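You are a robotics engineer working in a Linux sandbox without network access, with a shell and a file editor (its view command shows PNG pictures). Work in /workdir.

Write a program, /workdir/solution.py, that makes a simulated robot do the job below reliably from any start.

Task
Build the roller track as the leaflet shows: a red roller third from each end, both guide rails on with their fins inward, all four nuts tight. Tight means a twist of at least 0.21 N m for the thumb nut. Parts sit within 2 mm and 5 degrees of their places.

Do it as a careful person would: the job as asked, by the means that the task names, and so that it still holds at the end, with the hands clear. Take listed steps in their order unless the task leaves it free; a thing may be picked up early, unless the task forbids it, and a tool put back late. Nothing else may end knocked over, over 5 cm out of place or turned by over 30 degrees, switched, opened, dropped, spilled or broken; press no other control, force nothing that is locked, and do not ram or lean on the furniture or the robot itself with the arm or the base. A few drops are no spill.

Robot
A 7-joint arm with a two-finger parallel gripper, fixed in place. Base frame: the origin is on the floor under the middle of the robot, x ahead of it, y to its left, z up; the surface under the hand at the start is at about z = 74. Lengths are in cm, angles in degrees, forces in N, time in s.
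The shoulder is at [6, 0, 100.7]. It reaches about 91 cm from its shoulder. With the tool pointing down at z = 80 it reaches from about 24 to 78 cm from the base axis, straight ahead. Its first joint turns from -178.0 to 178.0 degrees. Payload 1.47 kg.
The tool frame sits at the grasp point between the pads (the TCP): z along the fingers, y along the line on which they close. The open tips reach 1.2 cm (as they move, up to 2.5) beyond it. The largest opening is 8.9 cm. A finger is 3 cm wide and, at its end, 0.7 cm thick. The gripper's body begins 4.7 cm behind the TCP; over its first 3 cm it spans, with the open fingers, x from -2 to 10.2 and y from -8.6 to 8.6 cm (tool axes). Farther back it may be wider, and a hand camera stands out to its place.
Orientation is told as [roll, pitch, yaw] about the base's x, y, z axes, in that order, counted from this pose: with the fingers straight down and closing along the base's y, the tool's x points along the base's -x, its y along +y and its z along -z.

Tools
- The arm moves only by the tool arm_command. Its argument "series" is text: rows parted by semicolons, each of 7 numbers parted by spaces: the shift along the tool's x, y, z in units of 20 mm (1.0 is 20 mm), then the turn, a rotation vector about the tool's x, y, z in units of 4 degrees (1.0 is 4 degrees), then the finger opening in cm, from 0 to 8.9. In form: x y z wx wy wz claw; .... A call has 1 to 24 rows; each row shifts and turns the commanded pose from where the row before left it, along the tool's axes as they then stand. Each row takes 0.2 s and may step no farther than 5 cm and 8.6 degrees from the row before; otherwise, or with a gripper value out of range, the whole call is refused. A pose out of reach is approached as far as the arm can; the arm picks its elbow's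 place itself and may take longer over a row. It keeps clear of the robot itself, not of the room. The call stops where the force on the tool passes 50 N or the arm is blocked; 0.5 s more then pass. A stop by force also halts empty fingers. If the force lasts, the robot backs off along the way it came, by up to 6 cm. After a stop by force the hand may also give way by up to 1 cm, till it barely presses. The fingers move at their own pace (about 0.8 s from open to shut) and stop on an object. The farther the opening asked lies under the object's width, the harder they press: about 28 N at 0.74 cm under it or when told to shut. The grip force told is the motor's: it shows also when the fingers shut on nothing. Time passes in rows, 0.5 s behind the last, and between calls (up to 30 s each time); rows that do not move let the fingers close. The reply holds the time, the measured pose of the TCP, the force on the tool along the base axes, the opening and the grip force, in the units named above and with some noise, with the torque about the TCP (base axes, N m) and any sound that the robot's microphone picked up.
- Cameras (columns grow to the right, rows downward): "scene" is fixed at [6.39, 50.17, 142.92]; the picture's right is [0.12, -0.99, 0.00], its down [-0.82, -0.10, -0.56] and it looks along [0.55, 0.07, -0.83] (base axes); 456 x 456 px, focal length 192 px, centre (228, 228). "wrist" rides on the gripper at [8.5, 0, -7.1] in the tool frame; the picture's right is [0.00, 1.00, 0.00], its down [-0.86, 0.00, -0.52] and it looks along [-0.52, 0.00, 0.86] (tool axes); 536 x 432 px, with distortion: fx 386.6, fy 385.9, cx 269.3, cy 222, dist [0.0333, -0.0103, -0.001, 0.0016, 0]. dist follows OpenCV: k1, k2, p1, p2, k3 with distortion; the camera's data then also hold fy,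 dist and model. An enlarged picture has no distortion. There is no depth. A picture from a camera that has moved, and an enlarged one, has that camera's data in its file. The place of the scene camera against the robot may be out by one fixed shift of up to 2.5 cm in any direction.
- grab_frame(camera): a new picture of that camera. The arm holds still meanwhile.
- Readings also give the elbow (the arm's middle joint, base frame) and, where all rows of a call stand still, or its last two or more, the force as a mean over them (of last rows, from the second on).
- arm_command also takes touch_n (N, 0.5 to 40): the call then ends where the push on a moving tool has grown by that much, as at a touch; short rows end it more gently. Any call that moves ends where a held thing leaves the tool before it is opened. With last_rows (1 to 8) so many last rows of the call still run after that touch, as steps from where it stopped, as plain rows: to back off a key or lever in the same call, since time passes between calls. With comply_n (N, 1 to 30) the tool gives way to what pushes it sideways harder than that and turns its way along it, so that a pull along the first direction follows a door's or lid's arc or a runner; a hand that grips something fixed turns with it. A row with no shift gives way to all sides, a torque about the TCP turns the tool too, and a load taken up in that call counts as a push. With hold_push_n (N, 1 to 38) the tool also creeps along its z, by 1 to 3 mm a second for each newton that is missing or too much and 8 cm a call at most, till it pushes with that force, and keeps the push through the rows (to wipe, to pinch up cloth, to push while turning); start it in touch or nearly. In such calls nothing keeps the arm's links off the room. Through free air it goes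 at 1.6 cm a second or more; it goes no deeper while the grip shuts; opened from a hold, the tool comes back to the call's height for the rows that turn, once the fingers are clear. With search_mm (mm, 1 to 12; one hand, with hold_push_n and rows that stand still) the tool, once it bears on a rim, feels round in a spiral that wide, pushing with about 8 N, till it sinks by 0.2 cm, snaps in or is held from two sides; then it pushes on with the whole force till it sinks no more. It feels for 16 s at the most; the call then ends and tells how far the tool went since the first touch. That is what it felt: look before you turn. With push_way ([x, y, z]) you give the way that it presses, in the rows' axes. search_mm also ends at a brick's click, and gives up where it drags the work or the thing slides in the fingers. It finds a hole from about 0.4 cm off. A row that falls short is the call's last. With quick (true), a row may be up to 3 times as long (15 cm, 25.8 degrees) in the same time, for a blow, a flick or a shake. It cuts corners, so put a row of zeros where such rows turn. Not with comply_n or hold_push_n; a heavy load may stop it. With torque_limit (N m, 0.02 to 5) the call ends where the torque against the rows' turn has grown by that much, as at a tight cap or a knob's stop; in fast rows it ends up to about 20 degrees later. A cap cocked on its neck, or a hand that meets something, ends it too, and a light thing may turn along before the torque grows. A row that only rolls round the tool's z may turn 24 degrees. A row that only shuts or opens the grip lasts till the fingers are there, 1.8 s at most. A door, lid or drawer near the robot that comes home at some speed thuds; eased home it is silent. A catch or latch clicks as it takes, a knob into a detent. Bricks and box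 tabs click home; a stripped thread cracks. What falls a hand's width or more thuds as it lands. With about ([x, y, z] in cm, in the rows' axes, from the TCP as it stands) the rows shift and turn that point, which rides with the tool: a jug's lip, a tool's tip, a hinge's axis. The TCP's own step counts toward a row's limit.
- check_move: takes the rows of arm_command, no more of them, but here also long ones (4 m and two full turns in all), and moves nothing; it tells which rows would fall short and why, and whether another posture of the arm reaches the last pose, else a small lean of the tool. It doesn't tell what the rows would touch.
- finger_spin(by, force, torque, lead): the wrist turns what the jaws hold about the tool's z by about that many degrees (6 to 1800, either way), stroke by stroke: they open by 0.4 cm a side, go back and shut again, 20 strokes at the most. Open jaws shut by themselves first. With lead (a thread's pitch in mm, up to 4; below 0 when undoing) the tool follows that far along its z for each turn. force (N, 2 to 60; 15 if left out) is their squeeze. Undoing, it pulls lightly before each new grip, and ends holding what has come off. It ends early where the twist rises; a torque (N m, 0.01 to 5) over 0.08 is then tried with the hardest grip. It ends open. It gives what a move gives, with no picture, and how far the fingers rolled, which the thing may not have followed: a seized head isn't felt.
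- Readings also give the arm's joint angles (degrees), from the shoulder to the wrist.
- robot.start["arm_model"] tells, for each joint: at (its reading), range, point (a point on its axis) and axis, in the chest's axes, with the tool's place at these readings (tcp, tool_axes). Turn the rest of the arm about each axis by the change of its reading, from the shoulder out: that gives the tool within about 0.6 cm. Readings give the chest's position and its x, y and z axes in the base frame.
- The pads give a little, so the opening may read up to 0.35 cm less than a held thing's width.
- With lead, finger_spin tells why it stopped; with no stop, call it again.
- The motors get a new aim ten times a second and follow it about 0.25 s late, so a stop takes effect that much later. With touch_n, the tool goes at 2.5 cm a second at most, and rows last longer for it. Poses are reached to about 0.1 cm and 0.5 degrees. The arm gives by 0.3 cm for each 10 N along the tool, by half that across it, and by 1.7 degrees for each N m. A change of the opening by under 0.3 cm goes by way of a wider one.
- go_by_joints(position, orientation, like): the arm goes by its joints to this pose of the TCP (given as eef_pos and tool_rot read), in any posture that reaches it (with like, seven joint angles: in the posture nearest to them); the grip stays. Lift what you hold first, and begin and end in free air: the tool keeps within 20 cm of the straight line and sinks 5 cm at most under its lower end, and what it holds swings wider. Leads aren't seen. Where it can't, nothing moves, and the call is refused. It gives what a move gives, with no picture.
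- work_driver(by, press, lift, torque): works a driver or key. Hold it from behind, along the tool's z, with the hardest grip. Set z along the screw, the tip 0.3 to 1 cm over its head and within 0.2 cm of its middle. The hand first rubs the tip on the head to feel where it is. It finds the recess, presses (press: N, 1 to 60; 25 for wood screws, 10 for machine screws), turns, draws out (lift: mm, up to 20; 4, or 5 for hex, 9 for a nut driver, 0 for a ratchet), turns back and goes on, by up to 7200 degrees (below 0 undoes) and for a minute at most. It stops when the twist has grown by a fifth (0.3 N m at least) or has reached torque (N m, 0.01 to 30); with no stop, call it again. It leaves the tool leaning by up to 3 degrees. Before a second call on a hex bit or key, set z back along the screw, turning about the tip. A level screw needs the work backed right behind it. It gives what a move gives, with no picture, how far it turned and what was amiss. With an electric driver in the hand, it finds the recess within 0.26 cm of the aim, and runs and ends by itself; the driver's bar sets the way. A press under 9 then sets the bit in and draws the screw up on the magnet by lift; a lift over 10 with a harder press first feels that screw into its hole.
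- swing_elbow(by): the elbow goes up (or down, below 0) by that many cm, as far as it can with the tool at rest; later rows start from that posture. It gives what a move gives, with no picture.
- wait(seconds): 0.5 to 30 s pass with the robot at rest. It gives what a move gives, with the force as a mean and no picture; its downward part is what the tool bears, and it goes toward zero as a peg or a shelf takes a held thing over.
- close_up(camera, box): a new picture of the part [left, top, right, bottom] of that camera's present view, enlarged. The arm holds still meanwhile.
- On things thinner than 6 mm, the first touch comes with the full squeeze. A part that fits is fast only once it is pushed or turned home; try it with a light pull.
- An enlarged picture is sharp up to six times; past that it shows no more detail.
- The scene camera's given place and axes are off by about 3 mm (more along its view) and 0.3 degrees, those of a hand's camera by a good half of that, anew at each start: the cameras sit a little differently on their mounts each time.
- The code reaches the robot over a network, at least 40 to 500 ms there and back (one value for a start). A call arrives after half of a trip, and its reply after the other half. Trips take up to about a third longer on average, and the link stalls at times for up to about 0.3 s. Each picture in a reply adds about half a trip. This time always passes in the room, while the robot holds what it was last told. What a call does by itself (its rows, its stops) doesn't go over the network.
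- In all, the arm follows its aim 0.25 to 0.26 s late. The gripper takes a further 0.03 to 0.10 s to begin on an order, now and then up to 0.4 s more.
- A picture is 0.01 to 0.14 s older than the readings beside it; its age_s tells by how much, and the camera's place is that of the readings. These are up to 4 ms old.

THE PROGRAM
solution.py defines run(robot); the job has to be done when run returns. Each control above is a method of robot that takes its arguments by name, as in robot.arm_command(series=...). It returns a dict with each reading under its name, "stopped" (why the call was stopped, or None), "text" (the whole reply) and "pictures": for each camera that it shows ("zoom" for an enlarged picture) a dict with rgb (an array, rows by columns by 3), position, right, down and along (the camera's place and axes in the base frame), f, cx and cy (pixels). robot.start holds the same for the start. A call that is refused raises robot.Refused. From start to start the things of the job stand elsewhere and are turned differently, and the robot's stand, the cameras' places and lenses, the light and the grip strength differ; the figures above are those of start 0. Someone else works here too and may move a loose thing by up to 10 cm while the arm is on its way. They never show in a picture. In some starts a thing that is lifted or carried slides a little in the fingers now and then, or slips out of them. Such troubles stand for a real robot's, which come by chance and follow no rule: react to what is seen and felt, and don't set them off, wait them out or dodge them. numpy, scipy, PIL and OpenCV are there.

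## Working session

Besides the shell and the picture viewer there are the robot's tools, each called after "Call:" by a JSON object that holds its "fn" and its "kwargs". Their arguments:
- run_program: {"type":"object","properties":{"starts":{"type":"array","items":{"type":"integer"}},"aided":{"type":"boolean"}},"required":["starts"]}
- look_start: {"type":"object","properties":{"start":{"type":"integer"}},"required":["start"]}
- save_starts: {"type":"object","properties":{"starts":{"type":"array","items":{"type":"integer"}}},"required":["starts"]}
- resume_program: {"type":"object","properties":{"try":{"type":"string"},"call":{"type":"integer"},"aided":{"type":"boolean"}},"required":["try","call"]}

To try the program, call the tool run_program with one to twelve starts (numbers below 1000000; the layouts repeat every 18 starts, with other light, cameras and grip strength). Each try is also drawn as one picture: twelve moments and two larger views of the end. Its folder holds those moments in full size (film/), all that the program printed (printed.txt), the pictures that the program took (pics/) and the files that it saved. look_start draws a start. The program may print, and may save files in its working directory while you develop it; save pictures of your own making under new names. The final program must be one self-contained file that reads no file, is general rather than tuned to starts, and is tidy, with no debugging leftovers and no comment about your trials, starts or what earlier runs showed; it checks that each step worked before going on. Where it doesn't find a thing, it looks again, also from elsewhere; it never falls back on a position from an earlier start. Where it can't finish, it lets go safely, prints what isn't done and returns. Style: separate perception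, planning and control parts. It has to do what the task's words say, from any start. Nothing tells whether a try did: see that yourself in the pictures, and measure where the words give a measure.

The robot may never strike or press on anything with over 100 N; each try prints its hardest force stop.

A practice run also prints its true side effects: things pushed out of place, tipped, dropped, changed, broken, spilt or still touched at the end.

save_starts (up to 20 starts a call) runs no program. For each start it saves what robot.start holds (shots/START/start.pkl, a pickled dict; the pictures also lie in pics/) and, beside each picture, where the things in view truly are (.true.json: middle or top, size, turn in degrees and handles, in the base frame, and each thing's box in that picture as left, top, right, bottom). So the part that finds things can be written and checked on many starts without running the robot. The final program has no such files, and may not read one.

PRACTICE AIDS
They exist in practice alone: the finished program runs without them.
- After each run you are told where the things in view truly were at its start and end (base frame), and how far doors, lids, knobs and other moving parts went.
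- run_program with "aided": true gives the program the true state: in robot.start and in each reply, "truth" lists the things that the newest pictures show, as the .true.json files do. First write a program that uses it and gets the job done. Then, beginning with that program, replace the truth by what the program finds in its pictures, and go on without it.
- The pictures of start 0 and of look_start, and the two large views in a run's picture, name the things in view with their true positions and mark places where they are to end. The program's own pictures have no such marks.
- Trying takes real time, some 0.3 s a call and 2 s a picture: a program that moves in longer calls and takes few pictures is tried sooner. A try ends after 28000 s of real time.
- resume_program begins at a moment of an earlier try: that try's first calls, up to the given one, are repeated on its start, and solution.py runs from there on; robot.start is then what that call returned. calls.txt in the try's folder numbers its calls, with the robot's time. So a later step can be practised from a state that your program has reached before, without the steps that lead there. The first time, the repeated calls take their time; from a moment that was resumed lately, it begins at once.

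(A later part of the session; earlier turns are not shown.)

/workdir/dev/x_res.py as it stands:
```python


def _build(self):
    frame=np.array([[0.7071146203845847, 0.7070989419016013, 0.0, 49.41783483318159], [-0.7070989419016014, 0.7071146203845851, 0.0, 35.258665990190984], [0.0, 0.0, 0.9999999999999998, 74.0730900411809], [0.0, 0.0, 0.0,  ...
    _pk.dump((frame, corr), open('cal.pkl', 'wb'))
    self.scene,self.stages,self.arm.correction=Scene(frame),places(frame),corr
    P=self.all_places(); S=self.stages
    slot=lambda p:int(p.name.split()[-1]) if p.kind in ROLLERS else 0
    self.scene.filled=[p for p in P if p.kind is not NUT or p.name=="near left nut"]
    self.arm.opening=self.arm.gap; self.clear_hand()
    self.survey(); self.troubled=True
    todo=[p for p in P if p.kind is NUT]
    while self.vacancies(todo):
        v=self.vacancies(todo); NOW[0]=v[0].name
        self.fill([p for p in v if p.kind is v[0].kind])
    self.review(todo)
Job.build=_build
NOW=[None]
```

```bash
cd /workdir/dev; cat src/p2b_parts.py | sed -n 1,330p
```

```text
# ---- The loose things --------------------------------------------------------

def outline(solids, covers, view, placement):
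    """The edges of the outline that placed convex solids show to a camera above them, but for what `covers` hide."""
    def flatten(points):
        rays = apply(placement, points) - view.camera[:3, 3]
        return np.float32(100 * rays[:, :2] / np.maximum(-rays[:, 2:], 0.5))

    step = 0.007 * max(view.camera[2, 3] - placement[2, 3], 8)
    hulls = [solid[cv2.convexHull(flatten(solid), returnPoints=False).ravel()] for solid in solids + covers]
    pieces = []
    for hull in hulls[:len(solids)]:
        sides = np.roll(hull, -1, axis=0) - hull
        lengths = np.linalg.norm(sides, axis=1)
        ends = np.cumsum(lengths)
        runs = np.arange(step / 2, ends[-1], step)
        index = np.searchsorted(ends, runs)
        tangents = sides[index] / lengths[index, None]
        points = hull[index] + tangents * (runs - ends[index] + lengths[index])[:, None]
        bare = np.ones(len(points), bool)
        for other in (flatten(other) for other in hulls if other is not hull):
            bare &= [cv2.pointPolygonTest(other, tuple(map(float, spot)), True) < 0.02 for spot in flatten(points)]
        pieces.append((points[bare], tangents[bare], hull.mean(axis=0) - points[bare]))
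    return Edges(*map(np.vstack, zip(*pieces)))


class Kind:
    """What a kind of thing looks like.

    `image` is high on it, by `contrast` at least.  The search looks for a rectangle of `half_size` round `centre`,
    with the thing's origin `rest_z` above the bench.  `solids` give its outline, of which the share `clarity` must
    show, and `ends` are the points that tell how far it is from a place.  The fingers close on it across `width`,
    round `core`, along the axes marked in `pinched`, even if they stop `shortfall` too high; `play` is how far it
    may then be off along and about the tool's axes.  It is carried with `headroom` under it, and let go with
    `leeway` on each side.  `upsets` are the ways it may lie after a fall.
    """
    covers = upsets = []
    flanks = (-1, 1)
    turns = slides = (0,)
    rest_z, clarity = 0.0, 0.7
    core = (0, 0, 0)
    colour = body = alike = None

    def edges(self, view, placement):
        return outline(self.solids, self.covers, view, placement)

    def axes(self, placement):
        """The axes along and about which `spread` counts."""
        return placement

    def centred(self, point, rotation=np.eye(3)):
        """The pose that has the thing's centre at the point."""
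        return pose(point - rotation @ self.centre, rotation)

    def underside(self, placement):
        return apply(placement, np.vstack(self.solids))[:, 2].min()

    def resting(self, spot, rotation):
        """The pose that has the thing's centre over the spot, and its underside level with it."""
        placement = self.centred(spot, rotation)
        return raised(placement, spot[2] - self.underside(placement))

    def coloured(self, view, placement):
        return self.colour is None or view.colour(apply(placement, self.body)) == self.colour

    def genuine(self, view, placement):
        """Whether the details are right, where an outline has been found."""
        return True


class Roller(Kind):
    contrast = 0.14
    half_size, centre, rest_z, yaws = (ROLLER_HALF_BODY, ROLLER_RADIUS), (0, 0, 0), REST_Z, range(0, 180, 5)
    spread = (1, 1, 1.0, 0, 6, 5)
    ends = box((-ROLLER_HALF_BODY, ROLLER_HALF_BODY), (0,), (0,))
    width, pinched, play = 2 * ROLLER_RADIUS, (0, 1, 1), (0.5, 0.05, 0.3, 0, 4, 0.3)
    viewing_distance, shortfall, headroom, leeway = 26, 0.45, 1.3, 0.25
    covers = [turned([(end * ROLLER_HALF_BODY, PIN_RADIUS + 0.08), (end * ROLLER_HALF_LENGTH, PIN_RADIUS + 0.08)], 0)
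              for end in (-1, 1)]
    body = box(np.linspace(-5, 5, 21), (-0.3, 0, 0.3), (0,))

    def __init__(self, colour):
        self.name, self.colour = f"{colour} roller", colour
        self.image = View.redness if colour == "red" else View.darkness
        radius = ROLLER_RADIUS - (0.022 if colour == "red" else 0.006)     # a glossy rim mirrors what lies round it
        self.solids = [turned([(end * (ROLLER_HALF_BODY - inset), radius - ROLLER_CHAMFER + inset)
                               for end in (-1, 1) for inset in (0, ROLLER_CHAMFER)], 0)]

    def genuine(self, view, placement):
        """The body must end in paler pins."""
        image, steps = self.image(view), []
        for end in (-1, 1):
            body, pin = (apply(placement, box(end * np.array(xs), (-0.15, 0, 0.15), (z,)))
                         for xs, z in (((4.6, 5.0), 0.4), ((6.0, 6.15, 6.3), 0.25)))
            if view.shows(pin).all():
                steps.append(np.median(view.values(image, body)) - np.percentile(view.values(image, pin), 30))
        return bool(steps) and min(steps) > 0.06 and max(steps) > self.contrast

    def blocks(self, placement):
        return [Block(placement, (-5.75, 5.75), (0, 0), (0, 0), ROLLER_RADIUS)]


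class Rail(Kind):
    name = "rail"
    image, contrast = staticmethod(View.yellowness), 0.16
    half_size, centre, yaws = (RAIL_HALF_LENGTH, 1.2), (0, 0.3, RAIL_THICKNESS), range(0, 360, 3)
    flanks = (-1,)
    clarity = 0.58                 # it may lie in a heap with the other one
    turns, slides = (0, 180), (0, -1.3, 1.3)
    upsets = [turn("xyz", (roll, pitch, yaw)) for yaw in turns for roll, pitch in ((131.7, 0), (-90, 0), (0, 7), (0, -7))]
    spread = (1, 1, 1.5, 3, 3, 3)
    ends = box((-STUD_X, STUD_X), (0, RAIL_FRONT), (0,))
    width, core, pinched, play = FIN_THICKNESS, (0, FIN_Y, 0), (0, 1, 0), (0.5, 0.05, 0.3, 0, 3, 0.1)
    viewing_distance, shortfall, headroom, leeway = 36, 0.5, 2.0, 0.4
    solids = [box((-RAIL_HALF_LENGTH, RAIL_HALF_LENGTH), (RAIL_BACK, RAIL_FRONT), (0, RAIL_THICKNESS)),
              np.vstack([box((-half, half), FIN_FACES, (z,))
                         for half, z in ((FIN_HALF_FOOT, RAIL_THICKNESS), (FIN_HALF_TOP, FIN_TOP))])]

    def edges(self, view, placement):
        pieces, outward = [super().edges(view, placement)], np.c_[ring(1, 24), np.zeros(24)]
        for x in (-STUD_X, STUD_X):
            rim, eye = (x, 0, 0) + RAIL_HOLE_RADIUS * outward, view.eye(placement) - (x, 0, 0)
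            rim[:, 2] = np.where(eye[2] * (outward @ eye) > 0, RAIL_THICKNESS, 0)
            pieces.append((rim, np.cross((0, 0, 1), outward), outward))
        return Edges(*map(np.vstack, zip(*pieces)))

    def alike(self, points, beside):
        """Which edge points have the other rail beside them; the ends and the holes must show all the same."""
        return (beside.min(axis=1) > 2 * self.contrast) & (np.abs(points[:, 0]) < STUD_X - 0.5)

    def blocks(self, placement):
        return [Block(placement, (-RAIL_HALF_LENGTH, RAIL_HALF_LENGTH), (RAIL_BACK, RAIL_FRONT), (0, RAIL_THICKNESS)),
                Block(placement, (-FIN_HALF_FOOT, FIN_HALF_FOOT), FIN_FACES, (0, FIN_TOP))]


class FallenRail(Rail):
    """A rail that is held by its plate, as its fin cannot be reached."""
    width, core, pinched = RAIL_THICKNESS, (0, 0, RAIL_THICKNESS / 2), (0, 0, 1)
    leeway = 0.3


class Nut(Kind):
    name = "nut"
    image, contrast = staticmethod(View.darkness), 0.14
    half_size, centre, yaws = (NUT_RADIUS, NUT_RADIUS), NUT_HEAD, (0,)
    spread = (1, 1, 1.0, 15, 15, 15)
    ends = box((0,), (0,), (0, NUT_HEIGHT))
    width, core, pinched, play = 2 * NUT_RADIUS, NUT_HEAD, (1, 1, 0), (0.5, 0.06, 0, 0, 0, 0)
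    viewing_distance, shortfall, headroom, leeway = 24, 0.25, 0.9, 0.4
    solids = [turned([(COLLAR_HEIGHT, NUT_RADIUS - 0.05), (NUT_HEIGHT - 0.1, NUT_RADIUS - 0.03),
                      (NUT_HEIGHT, NUT_RADIUS - 0.1)], 2),
              turned([(0, COLLAR_RADIUS), (COLLAR_HEIGHT, COLLAR_RADIUS)], 2)]
    colour, body = "black", turned([(NUT_HEAD[2], 0.85)], 2)
    upsets = [turn("z", yaw) @ turn("y", 90) for yaw in range(0, 360, 45)]

    def axes(self, placement):
        return pose(apply(placement, NUT_HEAD))

    def face(self, view, placement):
        """The height of the face that looks at the camera, or None if the nut is seen from its side."""
        eye = view.eye(placement)
        return None if abs(eye[2]) < 0.55 * np.linalg.norm(eye) else NUT_HEIGHT * (eye[2] > 0)

    def edges(self, view, placement):
        pieces, face = [super().edges(view, placement)], self.face(view, placement)
        if face is not None and np.linalg.norm(view.eye(placement)) < 20:
            outward = np.c_[ring(1, 24), np.zeros(24)]
            pieces.append(((0, 0, face) + NUT_HOLE_RADIUS * outward, np.cross((0, 0, 1), outward), -outward))
        return Edges(*map(np.vstack, zip(*pieces)))

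    def hole(self, view, placement):
        """How much darker the picture is where the hole should be than round it."""
        face = self.face(view, placement)
        if face is None:
            return 0.0
        rim, middle = (view.values(view.brightness(), apply(placement, turned([(face, r) for r in radii], 2)))
                       for radii in ((0.5, 0.6), (0.1, 0.2, 0.27)))
        return rim.mean() - middle.mean()

    def genuine(self, view, placement):
        """The nut must be in full view, and a face that is near enough to tell must have a hole in it."""
        face = self.face(view, placement)
        if not view.shows(apply(placement, self.body)).all():
            return False
        if face is None or np.linalg.norm(view.eye(placement)) > 32:
            return True
        rim, middle = (view.values(view.brightness(), apply(placement, turned([(face, r) for r in radii], 2)))
                       for radii in ((0.65,), (0.1, 0.25, 0.4)))
        return np.abs(middle - np.median(rim)).max() > 0.12

    def blocks(self, placement):
        return [Block(placement, (-0.6, 0.6), (-0.6, 0.6), (0.65, 0.65), 0.75)]


class Leaflet(Kind):
    name = "leaflet"
    image, contrast = staticmethod(View.whiteness), 0.06
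    half_size, centre, yaws = (LEAFLET_HALF_WIDTH, 0.7), (0, 0.7, 0), range(0, 360, 3)
    flanks = (-1,)
    spread = (3, 1, 0, 2, 0, 3)
    leaning = pose(rotation=turn("x", -LEAFLET_LEAN))
    solids = [apply(leaning, box((-LEAFLET_HALF_WIDTH, LEAFLET_HALF_WIDTH), (0, 0.1), (0, LEAFLET_HEIGHT)))]

    def edges(self, view, placement):
        face = rectangle(-LEAFLET_HALF_WIDTH, LEAFLET_HALF_WIDTH, 0.2, LEAFLET_HEIGHT, 0)
        return Edges(*(vectors @ turn("x", 90 - LEAFLET_LEAN).T for vectors in polygon_edges([face])))

    def blocks(self, placement):
        width = (-LEAFLET_HALF_WIDTH, LEAFLET_HALF_WIDTH)
        return [Block(placement @ self.leaning, width, (0, 1), (0, LEAFLET_HEIGHT)),
                Block(placement, width, (6, 20), (0, 11))]


RED_ROLLER, BLACK_ROLLER = Roller("red"), Roller("black")
RAIL, FALLEN_RAIL, NUT, LEAFLET = Rail(), FallenRail(), Nut(), Leaflet()
ROLLERS = (RED_ROLLER, BLACK_ROLLER)

Part = namedtuple("Part", "kind pose sureness")
Part.__doc__ = "A part where it was last seen, with the share of its outline that showed sharply."
Place = namedtuple("Place", "kind pose name")
Place.__doc__ = "Where a part is to go."


LEVEL = (1, 1, 0, 0, 0, 1)         # the freedom of a thing that stays level


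def search(kind, view, bench):
    """Rough poses at which a patch of the kind's size stands out from what lies beside it."""
    plan = Plan.under([view], bench + kind.rest_z + kind.centre[2], 0.2)
    image, shown = plan.redraw(view, kind.image(view))
    image[~shown] = np.median(image[shown])
    length, width = kind.half_size
    ticks = np.arange(-int(length / plan.cell) - 8, int(length / plan.cell) + 9) * plan.cell
    grid, scores = np.stack(np.meshgrid(ticks, ticks), axis=-1), []
    for yaw in kind.yaws:
        along, across = np.moveaxis(grid @ turn("z", yaw)[:2, :2], -1, 0)
        beyond = np.maximum(np.abs(along) - length, np.abs(across) - width)
        inner, flanks = beyond < -0.15, [(beyond > 0.1) & (beyond < 0.8) & (side * across > 0) for side in kind.flanks]
        scores.append(np.min([cv2.filter2D(image, -1, np.float32(inner / inner.sum() - flank / flank.sum()))
                              for flank in flanks], axis=0))
    scores, poses = np.array(scores) * shown, []
    while scores.max() > kind.contrast and len(poses) < 24:
        choice, row, column = np.unravel_index(scores.argmax(), scores.shape)
        poses.append(flat_pose(*plan.place(column, row), plan.z, kind.yaws[choice]))
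        local = np.abs(apply(inverse(poses[-1]), plan.points))
        near = (local[..., 0] < 1.6 * length) & (local[..., 1] < width + 0.9)
        for index in np.flatnonzero(np.abs(wrap(np.subtract(kind.yaws, kind.yaws[choice]), 180)) < 200 / length):
            scores[index][near] = 0
    return poses


def fit_part(kind, views, guesses, spread=None, reaches=(12, 6, 3, 1.5), axes=None):
    """Refines the best of several guesses at a pose, which may be off by `spread` along and about `axes` or its own."""
    images = [kind.image(view) for view in views]
    spread = np.maximum(kind.spread if spread is None else spread, 1e-4)
    slack = 1.0 + 0.04 * views[-1].focal[0] / np.linalg.norm(views[-1].eye(guesses[0])[1:])

    def refine(guess):
        pivot = kind.axes(guess) if axes is None else axes
        local = inverse(pivot) @ guess
        fit = fit_edges(views, images, kind.edges, lambda values, view: (pivot @ small_pose(values) @ local, view.camera),
                        spread, reaches, kind.contrast / 4, slack, kind.alike)
        return pivot @ small_pose(fit.values) @ local, fit

    return max(map(refine, guesses), key=lambda result: result[1].merit())


def refit(part, views, bench, guesses=()):
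    """The part's pose by several views, and whether it lies plainly: level and upright, on the bench or in its rest.

    With more than two views, all the ways that it may lie are tried.
    """
    kind, guesses = part.kind, [part.pose, *guesses]
    if kind is NUT:
        return refit_nut(part, views, bench)
    placement, fit = fit_part(kind, views, guesses)
    if kind is RAIL and len(views) > 2 and fit.support < 0.95:
        placement, fit = refit_rail((placement, fit), views, bench)
    level = kind.centred(np.r_[apply(placement, kind.centre)[:2], bench + kind.rest_z + kind.centre[2]],
                         turn("z", heading(placement[:3, 0])))
    REC.note('refit', placement[:3, 3], 'tilt', tilt(placement), 'dev', deviation(kind, level, placement), 'sup', fit.support)  #DEV
    if deviation(kind, level, placement) > 0.35 or fit.support < 0.7:
        return placement, False
    return fit_part(kind, views, [level], np.multiply(kind.spread, LEVEL), (6, 3, 1.5))[0], True


def refit_rail(first, views, bench):
    """Tries the rail rolled all the way round from a first fit; as some outlines are much alike, upright is favoured."""
    middle, yaw, results = apply(first[0], RAIL.centre), heading(first[0][:3, 0]), [first]
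    for swing, roll in product(RAIL.turns, range(0, 360, 30)):
        guess = RAIL.centred(middle, turn("xz", (roll, yaw + swing)))
        results.append(fit_part(RAIL, views, [guess], (2, 2, 2, 10, 8, 3), (30, 15, 6, 3, 1.5)))
    REC.note('rolls', [(round(tilt(p)), round(RAIL.underside(p) - bench, 1), round(f.support, 2), round(f.merit(), 1)) for p, f in sorted(results, key=lambda r: -r[1].merit())[:6]])  #DEV

    def merit(result):
        placement, fit = result
        return RAIL.underside(placement) > bench - 0.6, fit.merit() * max(1, 1.2 - tilt(placement) / 150)

    return max(results, key=merit)


def refit_nut(part, views, bench):
    """Tells which way up a nut lies by its outline, its hole and its height; a slant takes more than two views."""
    middle, flat = apply(part.pose, NUT_HEAD), [np.eye(3), turn("y", 180)]
    results = [fit_part(NUT, views, [NUT.centred(middle, rotation)], (1, 1, 1, 0, 0, 0)) for rotation in flat]
    if len(views) > 2:
        results += [fit_part(NUT, views, [NUT.centred(middle, rotation)]) for rotation in flat + NUT.upsets]

    def merit(result):
        placement, fit = result
        height = NUT.underside(placement) - bench
        return (fit.support + 0.15 * np.mean([NUT.hole(view, placement) for view in views[-3:]])
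                + 0.04 * (abs(height) < 0.22) + 0.03 * (tilt(placement) % 180 < 0.1) - 0.3 * max(0, -0.15 - height))

    placement, fit = max(results, key=merit)
    REC.note('refit', placement[:3, 3], 'nut', [(round(tilt(p)), round(NUT.underside(p) - bench, 2), round(f.support, 2), round(merit((p, f)), 2)) for p, f in sorted(results, key=merit)[::-1][:4]])  #DEV
    steady = 90 * round(tilt(placement) / 90)
    if abs(tilt(placement) - steady) > 12:
        return placement, False
    middle, rotation = apply(placement, NUT_HEAD), turn("z", heading(placement[:3, 2]) * (steady == 90)) @ turn("y", steady)
    on_bench = abs(NUT.underside(NUT.centred(middle, rotation)) - bench) < 0.25
    level = NUT.resting(np.r_[middle[:2], bench], rotation) if on_bench else NUT.centred(middle, rotation)
    placement = fit_part(NUT, views, [level], (1, 1, not on_bench, 0, 0, 8 * (steady == 90)), (6, 3, 1.5))[0]
    return placement, on_bench and steady == 0 and fit.support > 0.8


def still_there(part, view):
    return fit_part(part.kind, [view], [part.pose], np.multiply(part.kind.spread, 0.05), (3, 1.5))[1].support > 0.6
```

```bash
cd /workdir/dev; cat src/p2b_parts.py | sed -n 330,640p
```

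```text
    return fit_part(part.kind, [view], [part.pose], np.multiply(part.kind.spread, 0.05), (3, 1.5))[1].support > 0.6


def squared_up(kind, held):
    """A part's pose in the tool's axes once the fingers have closed on it, given the one before."""
    way = held[1, :3] * kind.pinched
    way /= np.linalg.norm(way)
    pivot = apply(inverse(held), PADS[:3, 3])
    pivot -= way * (way @ (pivot - kind.core))
    rotation = Rotation.from_rotvec(np.cross(held[:3, :3] @ way, (0, 1, 0))).as_matrix() @ held[:3, :3]
    return pose(PADS[:3, 3] - rotation @ pivot, rotation)


def fit_held(kind, view, held):
    """Where the view shows a part in the tool's axes, given where it was; None if it is not there."""
    pads, reaches = view.tool @ PADS, (20, 10, 5, 2, 1.5)

    def guesses(pitches):
        return [pads @ pose((x, 0, 0), turn("y", pitch)) @ inverse(PADS) @ held
                for x, pitch in product((0, -0.7, 0.7), pitches)]

    placement, fit = fit_part(kind, [view], guesses([0]), np.multiply(kind.play, LEVEL), reaches, pads)
    REC.note('held', kind.name, (inverse(view.tool) @ placement)[:3, 3], 'was', held[:3, 3], 'sup', fit.support)  #DEV
    if kind is not NUT:
        slid, better = fit_part(kind, [view], guesses([0, -8, 8]), kind.play, reaches, pads)
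        REC.note('   free', (inverse(view.tool) @ slid)[:3, 3], 'rot', rotation_vector((inverse(view.tool) @ slid)[:3, :3] @ held[:3, :3].T), 'sup', better.support, 'dev', deviation(kind, slid, placement))  #DEV
        if deviation(kind, slid, placement) > 0.45 or fit.support < better.support - 0.2:
            placement, fit = slid, better
    return squared_up(kind, inverse(view.tool) @ placement) if fit.support > 0.55 else None


def seen_in_place(place, views):
    """Whether the views show the right part at the place; they tell its height less well than the rest."""
    kind = place.kind
    placement, fit = fit_part(kind, views, [place.pose], np.multiply(kind.spread, 0.2), (6, 3, 1.5))
    off = np.abs(apply(placement, kind.ends) - apply(place.pose, kind.ends)).max(axis=0)
    REC.note('check', place.name, len(views), 'sup', fit.support, 'off', off, kind.coloured(views[-1], placement))  #DEV
    return fit.support > 0.5 and np.all(off < (0.35, 0.35, 0.75)) and kind.coloured(views[-1], placement)


def share_shown(kind, view, placement):
    return view.shows(apply(placement, kind.edges(view, placement).points)).mean()


def sharpness(kind, view, placement):
    """The share of the outline in view that stands out strongly, as a shadow's does not."""
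    points, *_, shown = find_edges(view, kind.image(view), kind.edges(view, placement), placement, view.camera, 2.5,
                                   0.7 * kind.contrast, kind.alike)
    return len(points) / max(shown, 1)


def overlap(view, a, b):
    """The share of the pixels of two parts that they have in common."""
    first, second = (view.mask([apply(part.pose, solid) for solid in part.kind.solids], 0) for part in (a, b))
    return np.sum(first & second) / max(1, np.sum(first | second))


def deviation(kind, a, b):
    """How far apart two poses put a part, at the most; a roller may be either way round."""
    ends, others = apply(a, kind.ends), apply(b, kind.ends)
    ways = (others, others[::-1]) if kind in ROLLERS else (others,)
    return min(np.linalg.norm(ends - way, axis=1).max() for way in ways)


def find_leaflet(views, frame):
    """The pose of the leaflet that stands behind the frame, if the first view shows its foot."""
    guesses = [rough @ pose(-np.array(LEAFLET.centre)) for rough in search(LEAFLET, views[0], frame[2, 3])
               if apply(inverse(frame), rough[:3, 3])[1] > WALL_OUTER + 4 and rough[:3, 1] @ frame[:3, 1] > 0.5]
    if not guesses:
        return None
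    placement, fit = fit_part(LEAFLET, views, [guesses[0] @ pose((x, 0, 0)) for x in (-4, -2, 0, 2, 4)])
    return placement if fit.support > 0.4 else None


def bench_tint(views, frame):
    """The tint of the bare bench, as the strip in front of the frame has it."""
    strip = apply(frame, box(range(-12, 13), (-10, -11, -12, -13), (0,)))
    return np.median(np.concatenate([view.values(view.tint(), strip)[view.shows(strip)] for view in views]))


def free_bench(view, part, scene):
    """A function that tells how far points on the bench are from the nearest thing but the frame and this part."""
    plan = Plan.under([view], scene.bench, 0.15, limit=40)
    image, shown = plan.redraw(view, np.log(cv2.GaussianBlur(view.rgb, (0, 0), 1.0) + 12))
    slope = np.hypot(cv2.Sobel(image, -1, 1, 0), cv2.Sobel(image, -1, 0, 1)).max(axis=2) / (8 * plan.cell)
    bare = shown & (slope < 0.45) & (np.abs(plan.redraw(view, view.tint())[0] - scene.tint) < 0.05)
    own = plan.redraw(view, view.mask([apply(part.pose, solid) for solid in part.kind.solids + part.kind.covers], 3))[0]
    own = cv2.dilate(own, cv2.getStructuringElement(cv2.MORPH_ELLIPSE, (11, 11) if part.kind is NUT else (7, 7))) > 0
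    room = cv2.distanceTransform(np.uint8(bare | own | scene.over_frame(plan.points, 0.6)), cv2.DIST_L2, 5) * plan.cell

    def distance(points):
        return cv2.remap(room, np.float32((points[None, :, :2] - plan.low) / plan.cell), None, cv2.INTER_LINEAR)[0]

    return distance


# ---- Rollers that have fallen onto the frame ---------------------------------

def resting_rollers(frame, seats, yaws):
    """The middles and directions with which a roller can lie on the frame, and on rollers seated at these x."""
    grid = box(np.arange(-65, 66) * SLOT_PITCH / 10, np.arange(-20, 21) * 0.4, np.radians(yaws))
    ways = np.c_[np.cos(grid[:, 2]), np.sin(grid[:, 2])]
    runs = np.array([0.8, 2, 3, 4, 4.8, 5.6, 6.0, 6.4], np.float32)
    radii = np.where(runs > ROLLER_HALF_BODY, PIN_RADIUS, ROLLER_RADIUS)
    in_slot = np.where(runs > ROLLER_HALF_BODY, SEAT_Z, FRAME_TOP + PIN_RADIUS)

    def axis_heights(end):
        x, y = grid[:, :1] + end * runs * ways[:, :1], np.abs(grid[:, 1:2] + end * runs * ways[:, 1:])
        slotted = (np.abs(wrap(x - SLOT_X[0], SLOT_PITCH)) < SLOT_HALF_MOUTH) & (np.abs(x) < SLOT_X[-1] + 1)
        heights = np.select([(np.abs(x) > FRAME_HALF_LENGTH) | (y > WALL_OUTER), y < COMB_INNER, slotted & (y < WALL_INNER)],
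                            [radii, FRAME_FLOOR + radii, in_slot], FRAME_TOP + radii)
        for seat in seats:
            rise = ((radii + ROLLER_RADIUS) ** 2 - (x - seat) ** 2) * (y < ROLLER_HALF_BODY)
            heights = np.maximum(heights, (rise > 0) * (SEAT_Z + np.sqrt(rise.clip(0))))
        return np.float32(heights)

    back, front = axis_heights(-1)[:, :, None], axis_heights(1)[:, None, :]
    slopes = (front - back) / (runs[:, None] + runs)
    levels = (back + slopes * runs[:, None]).reshape(len(grid), -1)
    directions = np.c_[ways, slopes.reshape(len(grid), -1)[np.arange(len(grid)), levels.argmax(axis=1)]]
    directions /= np.linalg.norm(directions, axis=1, keepdims=True)
    return apply(frame, np.c_[grid[:, :2], levels.max(axis=1)]), directions @ frame[:3, :3].T


def roller_pose(middle, direction):
    return pose(middle, turn("z", heading(direction)) @ turn("y", -np.degrees(np.arcsin(direction[2]))))


def along_rollers(view, image, middles, directions, spots):
    """The image at spots that are given by their distances along and across each roller; 0 where it is not seen."""
    across = np.cross(directions, view.camera[:3, 3] - middles)
    across /= np.linalg.norm(across, axis=1, keepdims=True)
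    values = []
    for run, offset in spots:
        pixels = np.round(view.project(middles + run * directions + offset * across)).astype(int)
        values.append(np.where(view.sees(pixels), image[pixels[:, 1] % view.height, pixels[:, 0] % view.width], np.nan))
    return np.array(values)


def outlined_roller(kind, views, frame, seats):
    """The pose of a roller on the frame whose outline all the views show, other than the seated ones."""
    middles, directions = resting_rollers(frame, seats, range(0, 180, 3))
    sides, ends = list(product(np.linspace(-5.2, 5.2, 6), (-1, 1))), list(product((-1, 1), (-0.3, 0.3)))
    inner = [(run, 0.53 * side) for run, side in sides] + [(5.2 * end, offset) for end, offset in ends]
    outer = [(run, 0.9 * side) for run, side in sides] + [(6.2 * end, offset) for end, offset in ends]
    scores = 0
    for view in views:
        image = cv2.GaussianBlur(kind.image(view), (0, 0), 0.8)
        steps = np.subtract(*(along_rollers(view, image, middles, directions, spots) for spots in (inner, outer)))
        scores += np.nansum(np.tanh(2 * steps / kind.contrast), axis=0)
    for _ in range(4):
        best = scores.argmax()
        guess = roller_pose(middles[best], directions[best])
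        placement, fit = fit_part(kind, views, [guess], np.multiply(kind.spread, 0.4), (4, 2.5, 1.5))
        REC.note('outlined', apply(inverse(frame), placement[:3, 3]), heading(placement[:3, 0]) - heading(frame[:3, 0]), tilt(placement), 'score', scores[best] / 16 / len(views), 'sup', fit.support, 'dev', deviation(kind, guess, placement), [kind.coloured(view, placement) for view in views])  #DEV
        if fit.support > 0.84 and deviation(kind, guess, placement) < 1 and kind.coloured(views[0], placement) \
                and all(deviation(kind, frame @ flat_pose(seat, 0, SEAT_Z, 90), placement) > 1.2 for seat in seats):
            return placement
        scores[np.linalg.norm(np.cross(middles - middles[best], directions[best]), axis=1) < 0.9] = 0
    return None


def covering_roller(views, frame, seats):
    """The pose of a black roller that lies on the seated ones, where it only shows by the pale teeth that it hides."""
    middles, directions = resting_rollers(frame, seats, [90])
    spots = list(product(np.linspace(-5.6, 5.6, 57), (-0.5, -0.25, 0, 0.25, 0.5)))
    scores = 0
    for view in views:
        tops = cv2.erode(view.mask([apply(frame, top) for top in frame_tops()], 0), np.ones((3, 3), np.uint8))
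        green = view.rgb[..., 1]
        black = view.rgb.max(axis=2) < 0.5 * np.median(green[(tops > 0) & (view.fingers == 0)])
        scores += np.nansum(along_rollers(view, np.where(black, 1.0 * tops, -0.5), middles, directions, spots), axis=0)
    best = scores.argmax()
    REC.note('covering', apply(inverse(frame), middles[best]), directions[best, 2], scores[best])  #DEV
    return roller_pose(middles[best], directions[best]) if scores[best] > 5 else None


def fallen_roller(kind, views, scene):
    """A roller that lies on the frame outside the filled places, if the views show one."""
    seats = [apply(inverse(scene.frame), place.pose[:3, 3])[0] for place in scene.filled if place.kind in ROLLERS]
    placement = outlined_roller(kind, views, scene.frame, seats)
    if placement is None and kind is BLACK_ROLLER:
        placement = covering_roller(views, scene.frame, seats)
    return None if placement is None else Part(kind, placement, 1.0)


# ---- What is known of the bench ----------------------------------------------

class Scene:
    """The frame, the leaflet, the loose parts where they were last seen, and the places that are filled."""

    def __init__(self, frame):
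        self.frame, self.bench = frame, frame[2, 3]
        self.leaflet = self.tint = None
        self.parts, self.filled = [], []

    def walls(self, top=FRAME_TOP):
        return [Block(self.frame, (-FRAME_HALF_LENGTH, FRAME_HALF_LENGTH), (side * COMB_INNER, side * WALL_OUTER), (0, top))
                for side in (-1, 1)]

    def board(self):
        return [] if self.leaflet is None else LEAFLET.blocks(self.leaflet)

    def screens(self):
        return self.walls(FRAME_TOP - 0.2) + self.board()

    def obstacles(self, but=None):
        return self.board() + self.work(but)

    def work(self, but=None):
        blocks = self.walls()
        blocks += [Block(self.frame, (x, x), (y, y), (0, STUD_TOP - 0.3), 0.3)
                   for x in (-STUD_X, STUD_X) for y in (-STUD_Y, STUD_Y)]
        blocks.append(Block(self.frame, (-FRAME_HALF_LENGTH, FRAME_HALF_LENGTH), (-COMB_INNER, COMB_INNER), (0, FRAME_FLOOR)))
        for thing in self.parts + self.filled:
            if thing is not but:
                blocks += thing.kind.blocks(thing.pose)
        return blocks

    def over_frame(self, points, margin=0.0):
        local = np.abs(apply(inverse(self.frame), points))
        return (local[..., 0] < FRAME_HALF_LENGTH + margin) & (local[..., 1] < WALL_OUTER + margin)

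    def loose(self, kind):
        return [part for part in self.parts if part.kind is kind]

    def forget(self, part):
        self.parts = [other for other in self.parts if other is not part]

    def replace(self, part, placement):
        self.forget(part)
        self.parts.append(part._replace(pose=placement))
        return self.parts[-1]

    def has(self, place):
        return any(other is place for other in self.filled)

    def vacate(self, place):
        self.filled = [other for other in self.filled if other is not place]

    def update(self, view, kinds):
        """Takes in what the view shows of these kinds, and drops what it ought to show but does not."""
        self.parts = [part for part in self.parts if part.kind in kinds]
        for kind in kinds:
            for old in self.loose(kind):
                if share_shown(kind, view, old.pose) > 0.9:
                    self.forget(old)
            for new in self._sightings(kind, view):
                twins = [old for old in self.loose(kind) if self._coincide(old, new) or overlap(view, old, new) > 0.7]
                if all(old.sureness <= new.sureness + 0.1 for old in twins) \
                        and not any(self._in_line(place, new, view) for place in self.filled if place.kind is kind):
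                    for old in twins:
                        self.forget(old)
                    self.parts.append(new)

    @staticmethod
    def _coincide(a, b, shifts=((0, 0, 0),), margin=0.4):
        """Whether two parts lie the same way, with the middle of b, shifted by one of the shifts, in a."""
        middles = apply(b.pose, b.kind.centre) + shifts
        return abs(a.pose[:3, 0] @ b.pose[:3, 0]) > 0.97 * (a.kind is not NUT) \
            and min(block.distance(middles).min() for block in a.kind.blocks(a.pose)) < margin

    def _in_line(self, place, part, view):
        """Whether what was taken for a loose part is the one at the place, at a height that was misjudged."""
        ray = apply(part.pose, part.kind.centre) - view.camera[:3, 3]
        return self._coincide(place, part, np.outer(np.linspace(-4, 4, 81), ray / np.linalg.norm(ray)), 0.0)

    def _guesses(self, kind, view, rough, rotations):
        """Poses in line with a rough one, on the bench or in a rest, and on the frame where that is in line too."""
        eye, guesses = view.camera[:3, 3], []
        for rotation, floor in product(rotations, (self.bench, self.bench + FRAME_TOP)):
            rotation = rough[:3, :3] @ rotation
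            height = apply(kind.resting(np.r_[0, 0, floor], rotation), kind.centre)[2]
            height = max(height, self.bench + kind.rest_z)
            middle = eye + (rough[:3, 3] - eye) * (height - eye[2]) / (rough[2, 3] - eye[2])
            if floor == self.bench or self.over_frame(middle):
                guesses += [kind.centred(middle, rotation) @ pose((slide, 0, 0)) for slide in kind.slides]
        return [guess for guess in guesses if share_shown(kind, view, guess) > 0.3]

    def _sightings(self, kind, view):
        """The parts of a kind that the view shows: most lie level, but one that has fallen may lie anyhow."""
        upright = [turn("z", yaw) for yaw in kind.turns]
        spread = np.multiply(kind.spread, (1, 1, 0.1 if kind is NUT else 1, 1, 1, 1))
        for rough in search(kind, view, self.bench):
            guesses = self._guesses(kind, view, rough, upright)
            if not guesses:
                continue
            placement, fit = fit_part(kind, [view], guesses, spread * LEVEL)
            if kind in ROLLERS and not kind.coloured(view, placement):
                continue
            for upsets in ([], kind.upsets) if kind is RAIL else (kind.upsets,):
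                if fit.support > 0.85 and kind.genuine(view, placement):
                    break
                other, better = fit_part(kind, [view], guesses + self._guesses(kind, view, rough, upsets), spread)
                needed = max(0.8, fit.support + 0.1) if kind is NUT else fit.support - 0.02
                if better.support > needed and abs(other[2, 3] - self.bench - 3) < 4:
                    placement, fit = other, better
            shown, sharp = share_shown(kind, view, placement), sharpness(kind, view, placement)
            if shown > 0.9:
                clear = min(fit.support, sharp + 0.1) > kind.clarity
            else:
                clear = min(fit.support, sharp + 0.1) > Kind.clarity and shown > 0.4 and (kind is not NUT or tilt(placement) < 20)
            if clear and kind.coloured(view, placement) and kind.genuine(view, placement):
                yield Part(kind, placement, shown * sharp)
```

```bash
cd /workdir/dev; cat devfoot.py; cat lg.sh; grep -n "finger_spin" ../runs/027_start114/log.txt | cut -c1-420
```

```text
# ---- development recorder ----
import pickle as _pk, time as _time
class _Rec:
    def __init__(s,robot):
        s.r=robot; s.start=robot.start; s.Refused=robot.Refused; s.n=0; s.log=open('log.txt','w'); s.last=robot.start; s.pics=[]
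    def note(s,*a):
        print('#',*[np.round(x,3).tolist() if isinstance(x,(np.ndarray,float)) else x for x in a],file=s.log,flush=True)
    def hook(s,job,path):
        if 'HOOK' in globals(): HOOK(job,path)
    def __getattr__(s,name):
        f=getattr(s.r,name)
        def g(**k):
            s.n+=1
            try: r=f(**k)
            except s.Refused as e:
                print(s.n,name,'REFUSED',e,file=s.log,flush=True); raise
            kk={a:b for a,b in k.items() if a!='series'}
            if 'eef_pos' in r:
                s.last={a:b for a,b in r.items() if a not in('truth','pictures')}
                extra={a:b for a,b in r.items() if a not in ('truth','pictures','text','t','eef_pos','tool_rot','force','ft_torque','finger_gap','finger_force','joint angles','elbow','chest position','chest axes','stopped',"joints allow a turn about the tool's z of") and not a.startswith('stopped in')}
                print(s.n,name[:6],len(k.get('series','').split(';')),kk or '','t',r['t'],r['eef_pos'],r['tool_rot'],'F',r['force'],'T',r['ft_torque'],'g',r['finger_gap'],r['finger_force'],'J',[round(x) for x in r['joint angles']],(r['stopped'] or '')[:90],extra or '',file=s.log,flush=True)
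            else: print(s.n,name,kk,'' if r.get('pictures') else r['text'],file=s.log,flush=True)
            for p in r.get('pictures',{}).values():
                _pk.dump(dict(pic=p,read=s.last,n=s.n),open('p%04d.pkl'%s.n,'wb'))
            return r
        return g
_run=run
def run(robot):
    global REC
    REC=_Rec(robot); np.set_printoptions(suppress=True,linewidth=200)
    _run(REC)
#!/bin/bash
grep -E "^#|grab_frame" /workdir/runs/$1/log.txt | awk '/grab_frame/{n=$1;next}{print n,$0}' | grep -vE "${2:-held|free|miss|check}" | sed 's/np.float64//g; s/# //' | cut -c1-${3:-170}
```

```bash
cd /workdir/dev; cat common.py; cat t_show.py; cat mkres.py; cat ed.py; ls ../runs | tail -30
```

```text
import pickle,sys,glob,time,json
exec(''.join(open(f).read() for f in sorted(glob.glob('/workdir/dev/src/p*.py'))))
def mkview(s):
    r=s['read']; tool=pose(r['eef_pos'],Rotation.from_euler('xyz',r['tool_rot'],degrees=True).as_matrix()@HAND_DOWN)
    return View(s['pic'],camera_pose(s['pic']),tool,r['finger_gap'])
def survey(i): return [mkview(s) for s in pickle.load(open(f'/workdir/dev/survey/{i}.pkl','rb'))]
def truth(i):
    T={}
    for s in pickle.load(open(f'/workdir/dev/survey/{i}.pkl','rb')):
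        for t in s['truth']: T[(t['name'],tuple(t['centre']))]=t
    return list(T.values())
def draw(view,pts,sc=1,im=None,col=(255,0,255),camera=None):
    if im is None: im=cv2.resize(np.uint8(view.rgb[:,:,::-1]),None,fx=sc,fy=sc,interpolation=cv2.INTER_CUBIC)
    for u,v in (view.project(pts,camera)+.5)*sc-.5:
        if 0<=u<im.shape[1]-1 and 0<=v<im.shape[0]-1: im[int(round(v)),int(round(u))]=col
    return im
def tile(ims,cols,out='/workdir/dev/v.png'):
    H=max(i.shape[0] for i in ims);W=max(i.shape[1] for i in ims)
    M=np.zeros(((len(ims)+cols-1)//cols*H,cols*W,3),np.uint8)
    for k,i in enumerate(ims): M[k//cols*H:k//cols*H+i.shape[0],k%cols*W:k%cols*W+i.shape[1]]=i
    cv2.imwrite(out,M)
np.set_printoptions(suppress=True,linewidth=200)
def pics(run): return [pickle.load(open(f,'rb')) for f in sorted(glob.glob(f'/workdir/runs/{run}/p0*.pkl'))]
class _R:
    def note(s,*a):
        if getattr(s,'on',True): print('#',*[np.round(x,3).tolist() if isinstance(x,(np.ndarray,float)) else x for x in a])
REC=_R()
class Run:
    def __init__(s,run):
        s.dir=f'/workdir/runs/{run}'; s.frame,s.corr=pickle.load(open(s.dir+'/cal.pkl','rb')); s.scene=Scene(s.frame)
        have=[int(f[-8:-4]) for f in sorted(glob.glob(s.dir+'/p0*.pkl'))]; s.have=have
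        s.scene.tint=bench_tint([s.view(n) for n in have[6:9]],s.frame)
    def view(s,n):
        v=mkview(pickle.load(open(f'{s.dir}/p{n:04d}.pkl','rb'))); v.camera=v.camera@s.corr; v.screens=s.scene.screens(); return v
def overlay(v,kind,p,sc=2,im=None):
    pts=apply(p,kind.edges(v,p).points); return draw(v,pts[v.shows(pts)],sc,im)
from common import *
run=sys.argv[1]; ns=eval(sys.argv[2]); sc=float(sys.argv[3]) if len(sys.argv)>3 else 1
ims=[]
for n in ns:
    s=pickle.load(open(f'../runs/{run}/p{n:04d}.pkl','rb'))
    im=cv2.resize(np.uint8(s['pic']['rgb'][:,:,::-1]),None,fx=sc,fy=sc,interpolation=cv2.INTER_CUBIC).copy()
    cv2.putText(im,str(n),(5,22),0,0.7,(0,0,255),2); ims.append(im)
tile(ims,3 if sc<1.3 else 2)
# mkres.py RUN 'filled names predicate (python expr on i=stage index, n=name)' 'todo expr' [extra file]
import pickle,sys,numpy as np
run,filled,todo=sys.argv[1:4]
frame,corr=pickle.load(open(f'/workdir/runs/{run}/cal.pkl','rb'))
s=f'''

def _build(self):
    frame=np.array({frame.tolist()}); corr=np.array({corr.tolist()})
    _pk.dump((frame, corr), open('cal.pkl', 'wb'))
    self.scene,self.stages,self.arm.correction=Scene(frame),places(frame),corr
    P=self.all_places(); S=self.stages
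    slot=lambda p:int(p.name.split()[-1]) if p.kind in ROLLERS else 0
    self.scene.filled=[p for p in P if {filled}]
    self.arm.opening=self.arm.gap; self.clear_hand()
    self.survey(); self.troubled=True
    todo=[p for p in P if {todo}]
    while self.vacancies(todo):
        v=self.vacancies(todo); NOW[0]=v[0].name
        self.fill([p for p in v if p.kind is v[0].kind])
    self.review(todo)
Job.build=_build
NOW=[None]
'''
if len(sys.argv)>4: s+=open(sys.argv[4]).read()
open('/workdir/dev/x_res.py','w').write(s)
def sub(p,*pairs):
    p='/workdir/dev/src/'+p; s=open(p).read()
    for a,b in zip(pairs[::2],pairs[1::2]):
        assert s.count(a)==1,(p,a,s.count(a)); s=s.replace(a,b)
    open(p,'w').write(s)
def cut(p,start,end,new):
    p='/workdir/dev/src/'+p; s=open(p).read()
    assert s.count(start)==1,(start,s.count(start)); i=s.index(start); j=s.index(end,i+1) if end else len(s)
    open(p,'w').write(s[:i]+new+s[j:])
021_start49
021_start51
022_start49
023_start49
024_start49
025_start100
025_start101
025_start102
025_start103
025_start104
025_start105
025_start106
025_start107
026_start101
027_start108
027_start109
027_start110
027_start111
027_start112
027_start113
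027_start114
027_start115
027_start116
027_start117
027_start118
027_start119
028_start100
028_start103
028_start110
028_start115
```

```bash
cd /workdir/dev; grep -B2 -A1 " finger " ../runs/027_start114/log.txt | cut -c1-400; echo; grep -h " finger " ../runs/027_start10*/log.txt | sed 's/.*J \(\[[^]]*\]\)/\1/' | cut -c1-200 | head -30
```

```text
282 arm_co 2 {'hold_push_n': 8, 'search_mm': 5} t 574.6 [42.55, 14.53, 81.52] [0.3, -0.5, -158.8] F [0.7, 0.4, -0.2] T [0.0, 0.05, 0.04] g 2.69 27.6 J [-16, 2, 37, 144, -2, 36, 2] stopped in row 2: it sank and bears again, or is held from two sides; the commanded pose i {'mean force': [-1.21, -0.23, 7.56], 'the tool went since the first touch': [-0.08, 0.08, -0.24]}
# height 0.62 [-0.058, 0.019, 0.62]
283 finger 1 {'by': 1800, 'torque': 0.3, 'lead': 1.0} t 636.3 [42.53, 14.51, 81.24] [0.8, 0.2, 50.4] F [-0.5, -0.5, -0.7] T [0.0, -0.03, 0.0] g 4.11 0.0 J [8, 2, 13, 144, 0, 35, 151]  {'mean force': [0.02, 0.46, -0.08], 'fingers rolled': 1050.0, 'strokes': 7}
284 arm_co 1  t 637.3 [42.52, 14.53, 81.24] [-0.2, 0.3, 50.3] F [-0.6, 0.5, 0.8] T [0.01, 0.03, 0.0] g 4.11 0.1 J [8, 2, 13, 144, -1, 35, 152]  
285 finger 1 {'by': 1800, 'torque': 0.3, 'lead': 1.0} t 696.9 [42.5, 14.48, 80.99] [0.6, 0.1, 50.2] F [0.5, -0.6, 0.6] T [0.02, -0.01, 0.0] g 4.11 0.1 J [13, 2, 9, 144, 0, 34, 151]  {'mean force': [-0.04, 0.05, 0.04], 'fingers rolled': 900.0, 'strokes': 6}
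286 arm_co 1  t 697.8 [42.53, 14.47, 80.99] [-0.2, 0.1, 50.2] F [-0.4, 0.6, -0.8] T [-0.02, 0.0, -0.02] g 4.11 0.0 J [13, 2, 9, 144, -1, 34, 152]  
287 finger 1 {'by': 1800, 'torque': 0.3, 'lead': 1.0} t 731.4 [42.54, 14.53, 80.95] [0.2, -0.2, -132.0] F [0.0, -0.5, 0.6] T [0.0, -0.02, 0.01] g 4.11 0.1 J [9, 2, 12, 144, -1, 34, -25] the twist at the wrist rose to the torque asked for {'mean force': [-0.14, -0.01, -0.08], 'fingers rolled': 233.0, 'strokes': 4}
288 arm_co 3  t 732.6 [42.48, 14.53, 83.47] [0.2, -0.2, -132.0] F [0.0, -0.3, 0.3] T [-0.02, 0.0, 0.04] g 4.11 0.1 J [10, -2, 12, 143, 0, 38, -26]  
--
# height 0.67 [-0.031, -0.01, 0.67]
# height 0.67 [-0.031, -0.01, 0.67]
308 finger 1 {'by': 1800, 'torque': 0.3, 'lead': 1.0} t 830.0 [42.51, -14.47, 81.14] [-0.7, -0.4, 7.8] F [0.5, 0.7, 0.3] T [0.01, -0.03, -0.01] g 4.16 0.0 J [-9, 1, -13, 145, 0, 33, 151]  {'mean force': [0.1, -0.1, 0.08], 'fingers rolled': 1050.0, 'strokes': 7}
309 arm_co 1  t 830.8 [42.44, -14.55, 81.27] [-0.1, 0.0, 7.8] F [0.6, 0.1, 0.7] T [0.01, 0.01, 0.02] g 4.16 0.0 J [-9, 1, -13, 144, 0, 34, 150]  
310 finger 1 {'by': 1800, 'torque': 0.3, 'lead': 1.0} t 890.6 [42.56, -14.48, 81.03] [-0.5, 0.3, 7.2] F [0.2, -0.2, -0.7] T [0.0, 0.01, 0.03] g 4.16 0.1 J [-8, 2, -13, 144, 0, 34, 152]  {'mean force': [-0.08, 0.06, 0.18], 'fingers rolled': 900.0, 'strokes': 6}
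311 arm_co 1  t 891.5 [42.52, -14.53, 81.03] [-0.1, -0.1, 7.2] F [1.3, 0.4, 0.7] T [0.03, -0.01, 0.04] g 4.16 0.0 J [-8, 2, -13, 144, 1, 34, 151]  
312 finger 1 {'by': 1800, 'torque': 0.3, 'lead': 1.0} t 925.2 [42.52, -14.5, 80.98] [0.1, -0.1, 173.3] F [0.2, -0.1, 0.1] T [-0.01, -0.03, 0.01] g 4.23 0.1 J [-12, 2, -10, 144, 0, 34, -15] the twist at the wrist rose to the torque asked for {'mean force': [0.03, 0.05, -0.05], 'fingers rolled': 233.0, 'strokes': 4}
313 arm_co 3  t 926.5 [42.43, -14.43, 83.58] [0.1, 0.0, 173.3] F [-0.1, -0.3, 0.2] T [0.0, 0.01, -0.01] g 4.23 0.0 J [-12, -2, -10, 144, -1, 39, -14]  
--
# height 0.62 [-0.053, -0.013, 0.62]
# height 0.62 [-0.053, -0.013, 0.62]
333 finger 1 {'by': 1800, 'torque': 0.3, 'lead': 1.0} t 1023.9 [57.12, 14.5, 81.13] [-0.4, 0.3, 4.9] F [-0.2, 0.0, -0.9] T [0.01, -0.01, -0.02] g 4.15 0.0 J [49, 29, -36, 112, 23, 47, 176]  {'mean force': [0.05, 0.17, -0.05], 'fingers rolled': 1090.0, 'strokes': 7}
334 arm_co 1  t 1024.7 [57.07, 14.37, 81.09] [-0.1, 0.0, 4.8] F [0.2, 0.3, 0.6] T [-0.01, 0.0, 0.0] g 4.15 0.0 J [49, 28, -36, 113, 23, 46, 175]  
335 finger 1 {'by': 1800, 'torque': 0.3, 'lead': 1.0} t 1084.4 [57.05, 14.58, 80.84] [-0.6, 0.0, 4.4] F [0.4, -0.1, 0.0] T [0.03, 0.02, 0.02] g 4.15 0.0 J [51, 30, -38, 112, 24, 46, 175]  {'mean force': [0.11, 0.02, -0.1], 'fingers rolled': 900.0, 'strokes': 6}
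336 arm_co 1  t 1085.3 [57.12, 14.49, 80.85] [0.1, 0.0, 4.5] F [0.6, -0.1, 0.4] T [0.01, 0.0, 0.02] g 4.15 0.1 J [51, 30, -38, 112, 25, 46, 174]  
337 finger 1 {'by': 1800, 'torque': 0.3, 'lead': 1.0} t 1113.0 [57.07, 14.49, 80.82] [0.0, -0.2, 13.9] F [0.5, -0.3, -0.7] T [0.01, -0.05, -0.01] g 4.15 0.0 J [47, 28, -34, 113, 22, 45, 167] the twist at the wrist rose to the torque asked for {'mean force': [0.04, 0.12, 0.12], 'fingers rolled': 171.0, 'strokes': 3}
338 arm_co 3  t 1114.3 [57.18, 14.47, 83.64] [0.0, -0.2, 13.9] F [-0.5, -0.5, -0.3] T [0.02, 0.01, 0.04] g 4.15 0.1 J [48, 25, -35, 112, 19, 48, 169]  

[64, 13, 5, 129, -3, 37, 163]  {'mean force': [0.03, -0.06, -0.2], 'fingers rolled': 1060.0, 'strokes': 7}
[61, 14, 7, 128, -3, 38, 162]  {'mean force': [-0.09, -0.09, -0.16], 'fingers rolled': 900.0, 'strokes': 6}
[34, 18, 34, 127, -15, 40, -19] the twist at the wrist rose to the torque asked for {'mean force': [-0.04, 0.01, 0.14], 'fingers rolled': 223.0, 'strokes': 4}
[32, 10, 0, 133, 0, 37, 160]  {'mean force': [0.14, -0.17, -0.11], 'fingers rolled': 1060.0, 'strokes': 7}
[33, 10, -1, 134, 0, 36, 160]  {'mean force': [-0.1, 0.03, -0.09], 'fingers rolled': 900.0, 'strokes': 6}
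[13, 11, 18, 133, -5, 37, -26] the twist at the wrist rose to the torque asked for {'mean force': [-0.11, -0.09, -0.02], 'fingers rolled': 207.0, 'strokes': 4}
[73, 37, -13, 93, 11, 51, 173]  {'mean force': [-0.01, 0.21, -0.08], 'fingers rolled': 1080.0, 'strokes': 7}
[73, 37, -13, 92, 11, 52, 173]  {'mean force': [-0.1, -0.06, 0.14], 'fingers rolled': 900.0, 'strokes': 6}
[46, 38, 21, 92, -17, 53, 5] the twist at the wrist rose to the torque asked for {'mean force': [-0.03, 0.13, -0.23], 'fingers rolled': 207.0, 'strokes': 4}
[60, 37, -30, 98, 23, 52, 175]  {'mean force': [-0.16, -0.03, 0.28], 'fingers rolled': 1090.0, 'strokes': 7}
[55, 35, -24, 98, 18, 50, 169]  {'mean force': [-0.14, 0.08, -0.05], 'fingers rolled': 890.0, 'strokes': 6}
[30, 33, 6, 99, -4, 48, 28] the twist at the wrist rose to the torque asked for {'mean force': [0.08, -0.18, -0.01], 'fingers rolled': 183.0, 'strokes': 4}
[54, 10, 8, 133, -2, 35, 160]  {'mean force': [-0.24, -0.25, 0.01], 'fingers rolled': 1060.0, 'strokes': 7}
[52, 12, 11, 131, -2, 38, 151]  {'mean force': [0.12, 0.06, 0.02], 'fingers rolled': 890.0, 'strokes': 6}
[33, 13, 30, 131, -11, 38, -2] the twist at the wrist rose to the torque asked for {'mean force': [-0.22, 0.05, -0.08], 'fingers rolled': 233.0, 'strokes': 4}
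[32, 12, -6, 130, 3, 39, 159]  {'mean force': [0.01, 0.09, -0.03], 'fingers rolled': 1060.0, 'strokes': 7}
[32, 12, -7, 130, 2, 38, 160]  {'mean force': [-0.05, 0.03, 0.02], 'fingers rolled': 900.0, 'strokes': 6}
[11, 12, 14, 131, -4, 37, -16] the twist at the wrist rose to the torque asked for {'mean force': [0.18, 0.07, 0.08], 'fingers rolled': 208.0, 'strokes': 4}
[72, 35, -16, 96, 11, 50, 174]  {'mean force': [-0.16, 0.11, -0.03], 'fingers rolled': 1080.0, 'strokes': 7}
[71, 34, -14, 97, 11, 49, 174]  {'mean force': [0.14, 0.05, 0.18], 'fingers rolled': 900.0, 'strokes': 6}
[41, 36, 21, 96, -16, 51, 1] the twist at the wrist rose to the torque asked for {'mean force': [-0.19, 0.21, 0.15], 'fingers rolled': 208.0, 'strokes': 4}
[50, 37, -24, 95, 18, 52, 169]  {'mean force': [0.04, -0.03, 0.16], 'fingers rolled': 1080.0, 'strokes': 7}
[50, 38, -24, 94, 18, 52, 169]  {'mean force': [-0.2, -0.07, -0.04], 'fingers rolled': 900.0, 'strokes': 6}
[20, 36, 12, 95, -9, 50, -3] the twist at the wrist rose to the torque asked for {'mean force': [0.29, 0.01, -0.1], 'fingers rolled': 214.0, 'strokes': 4}
```

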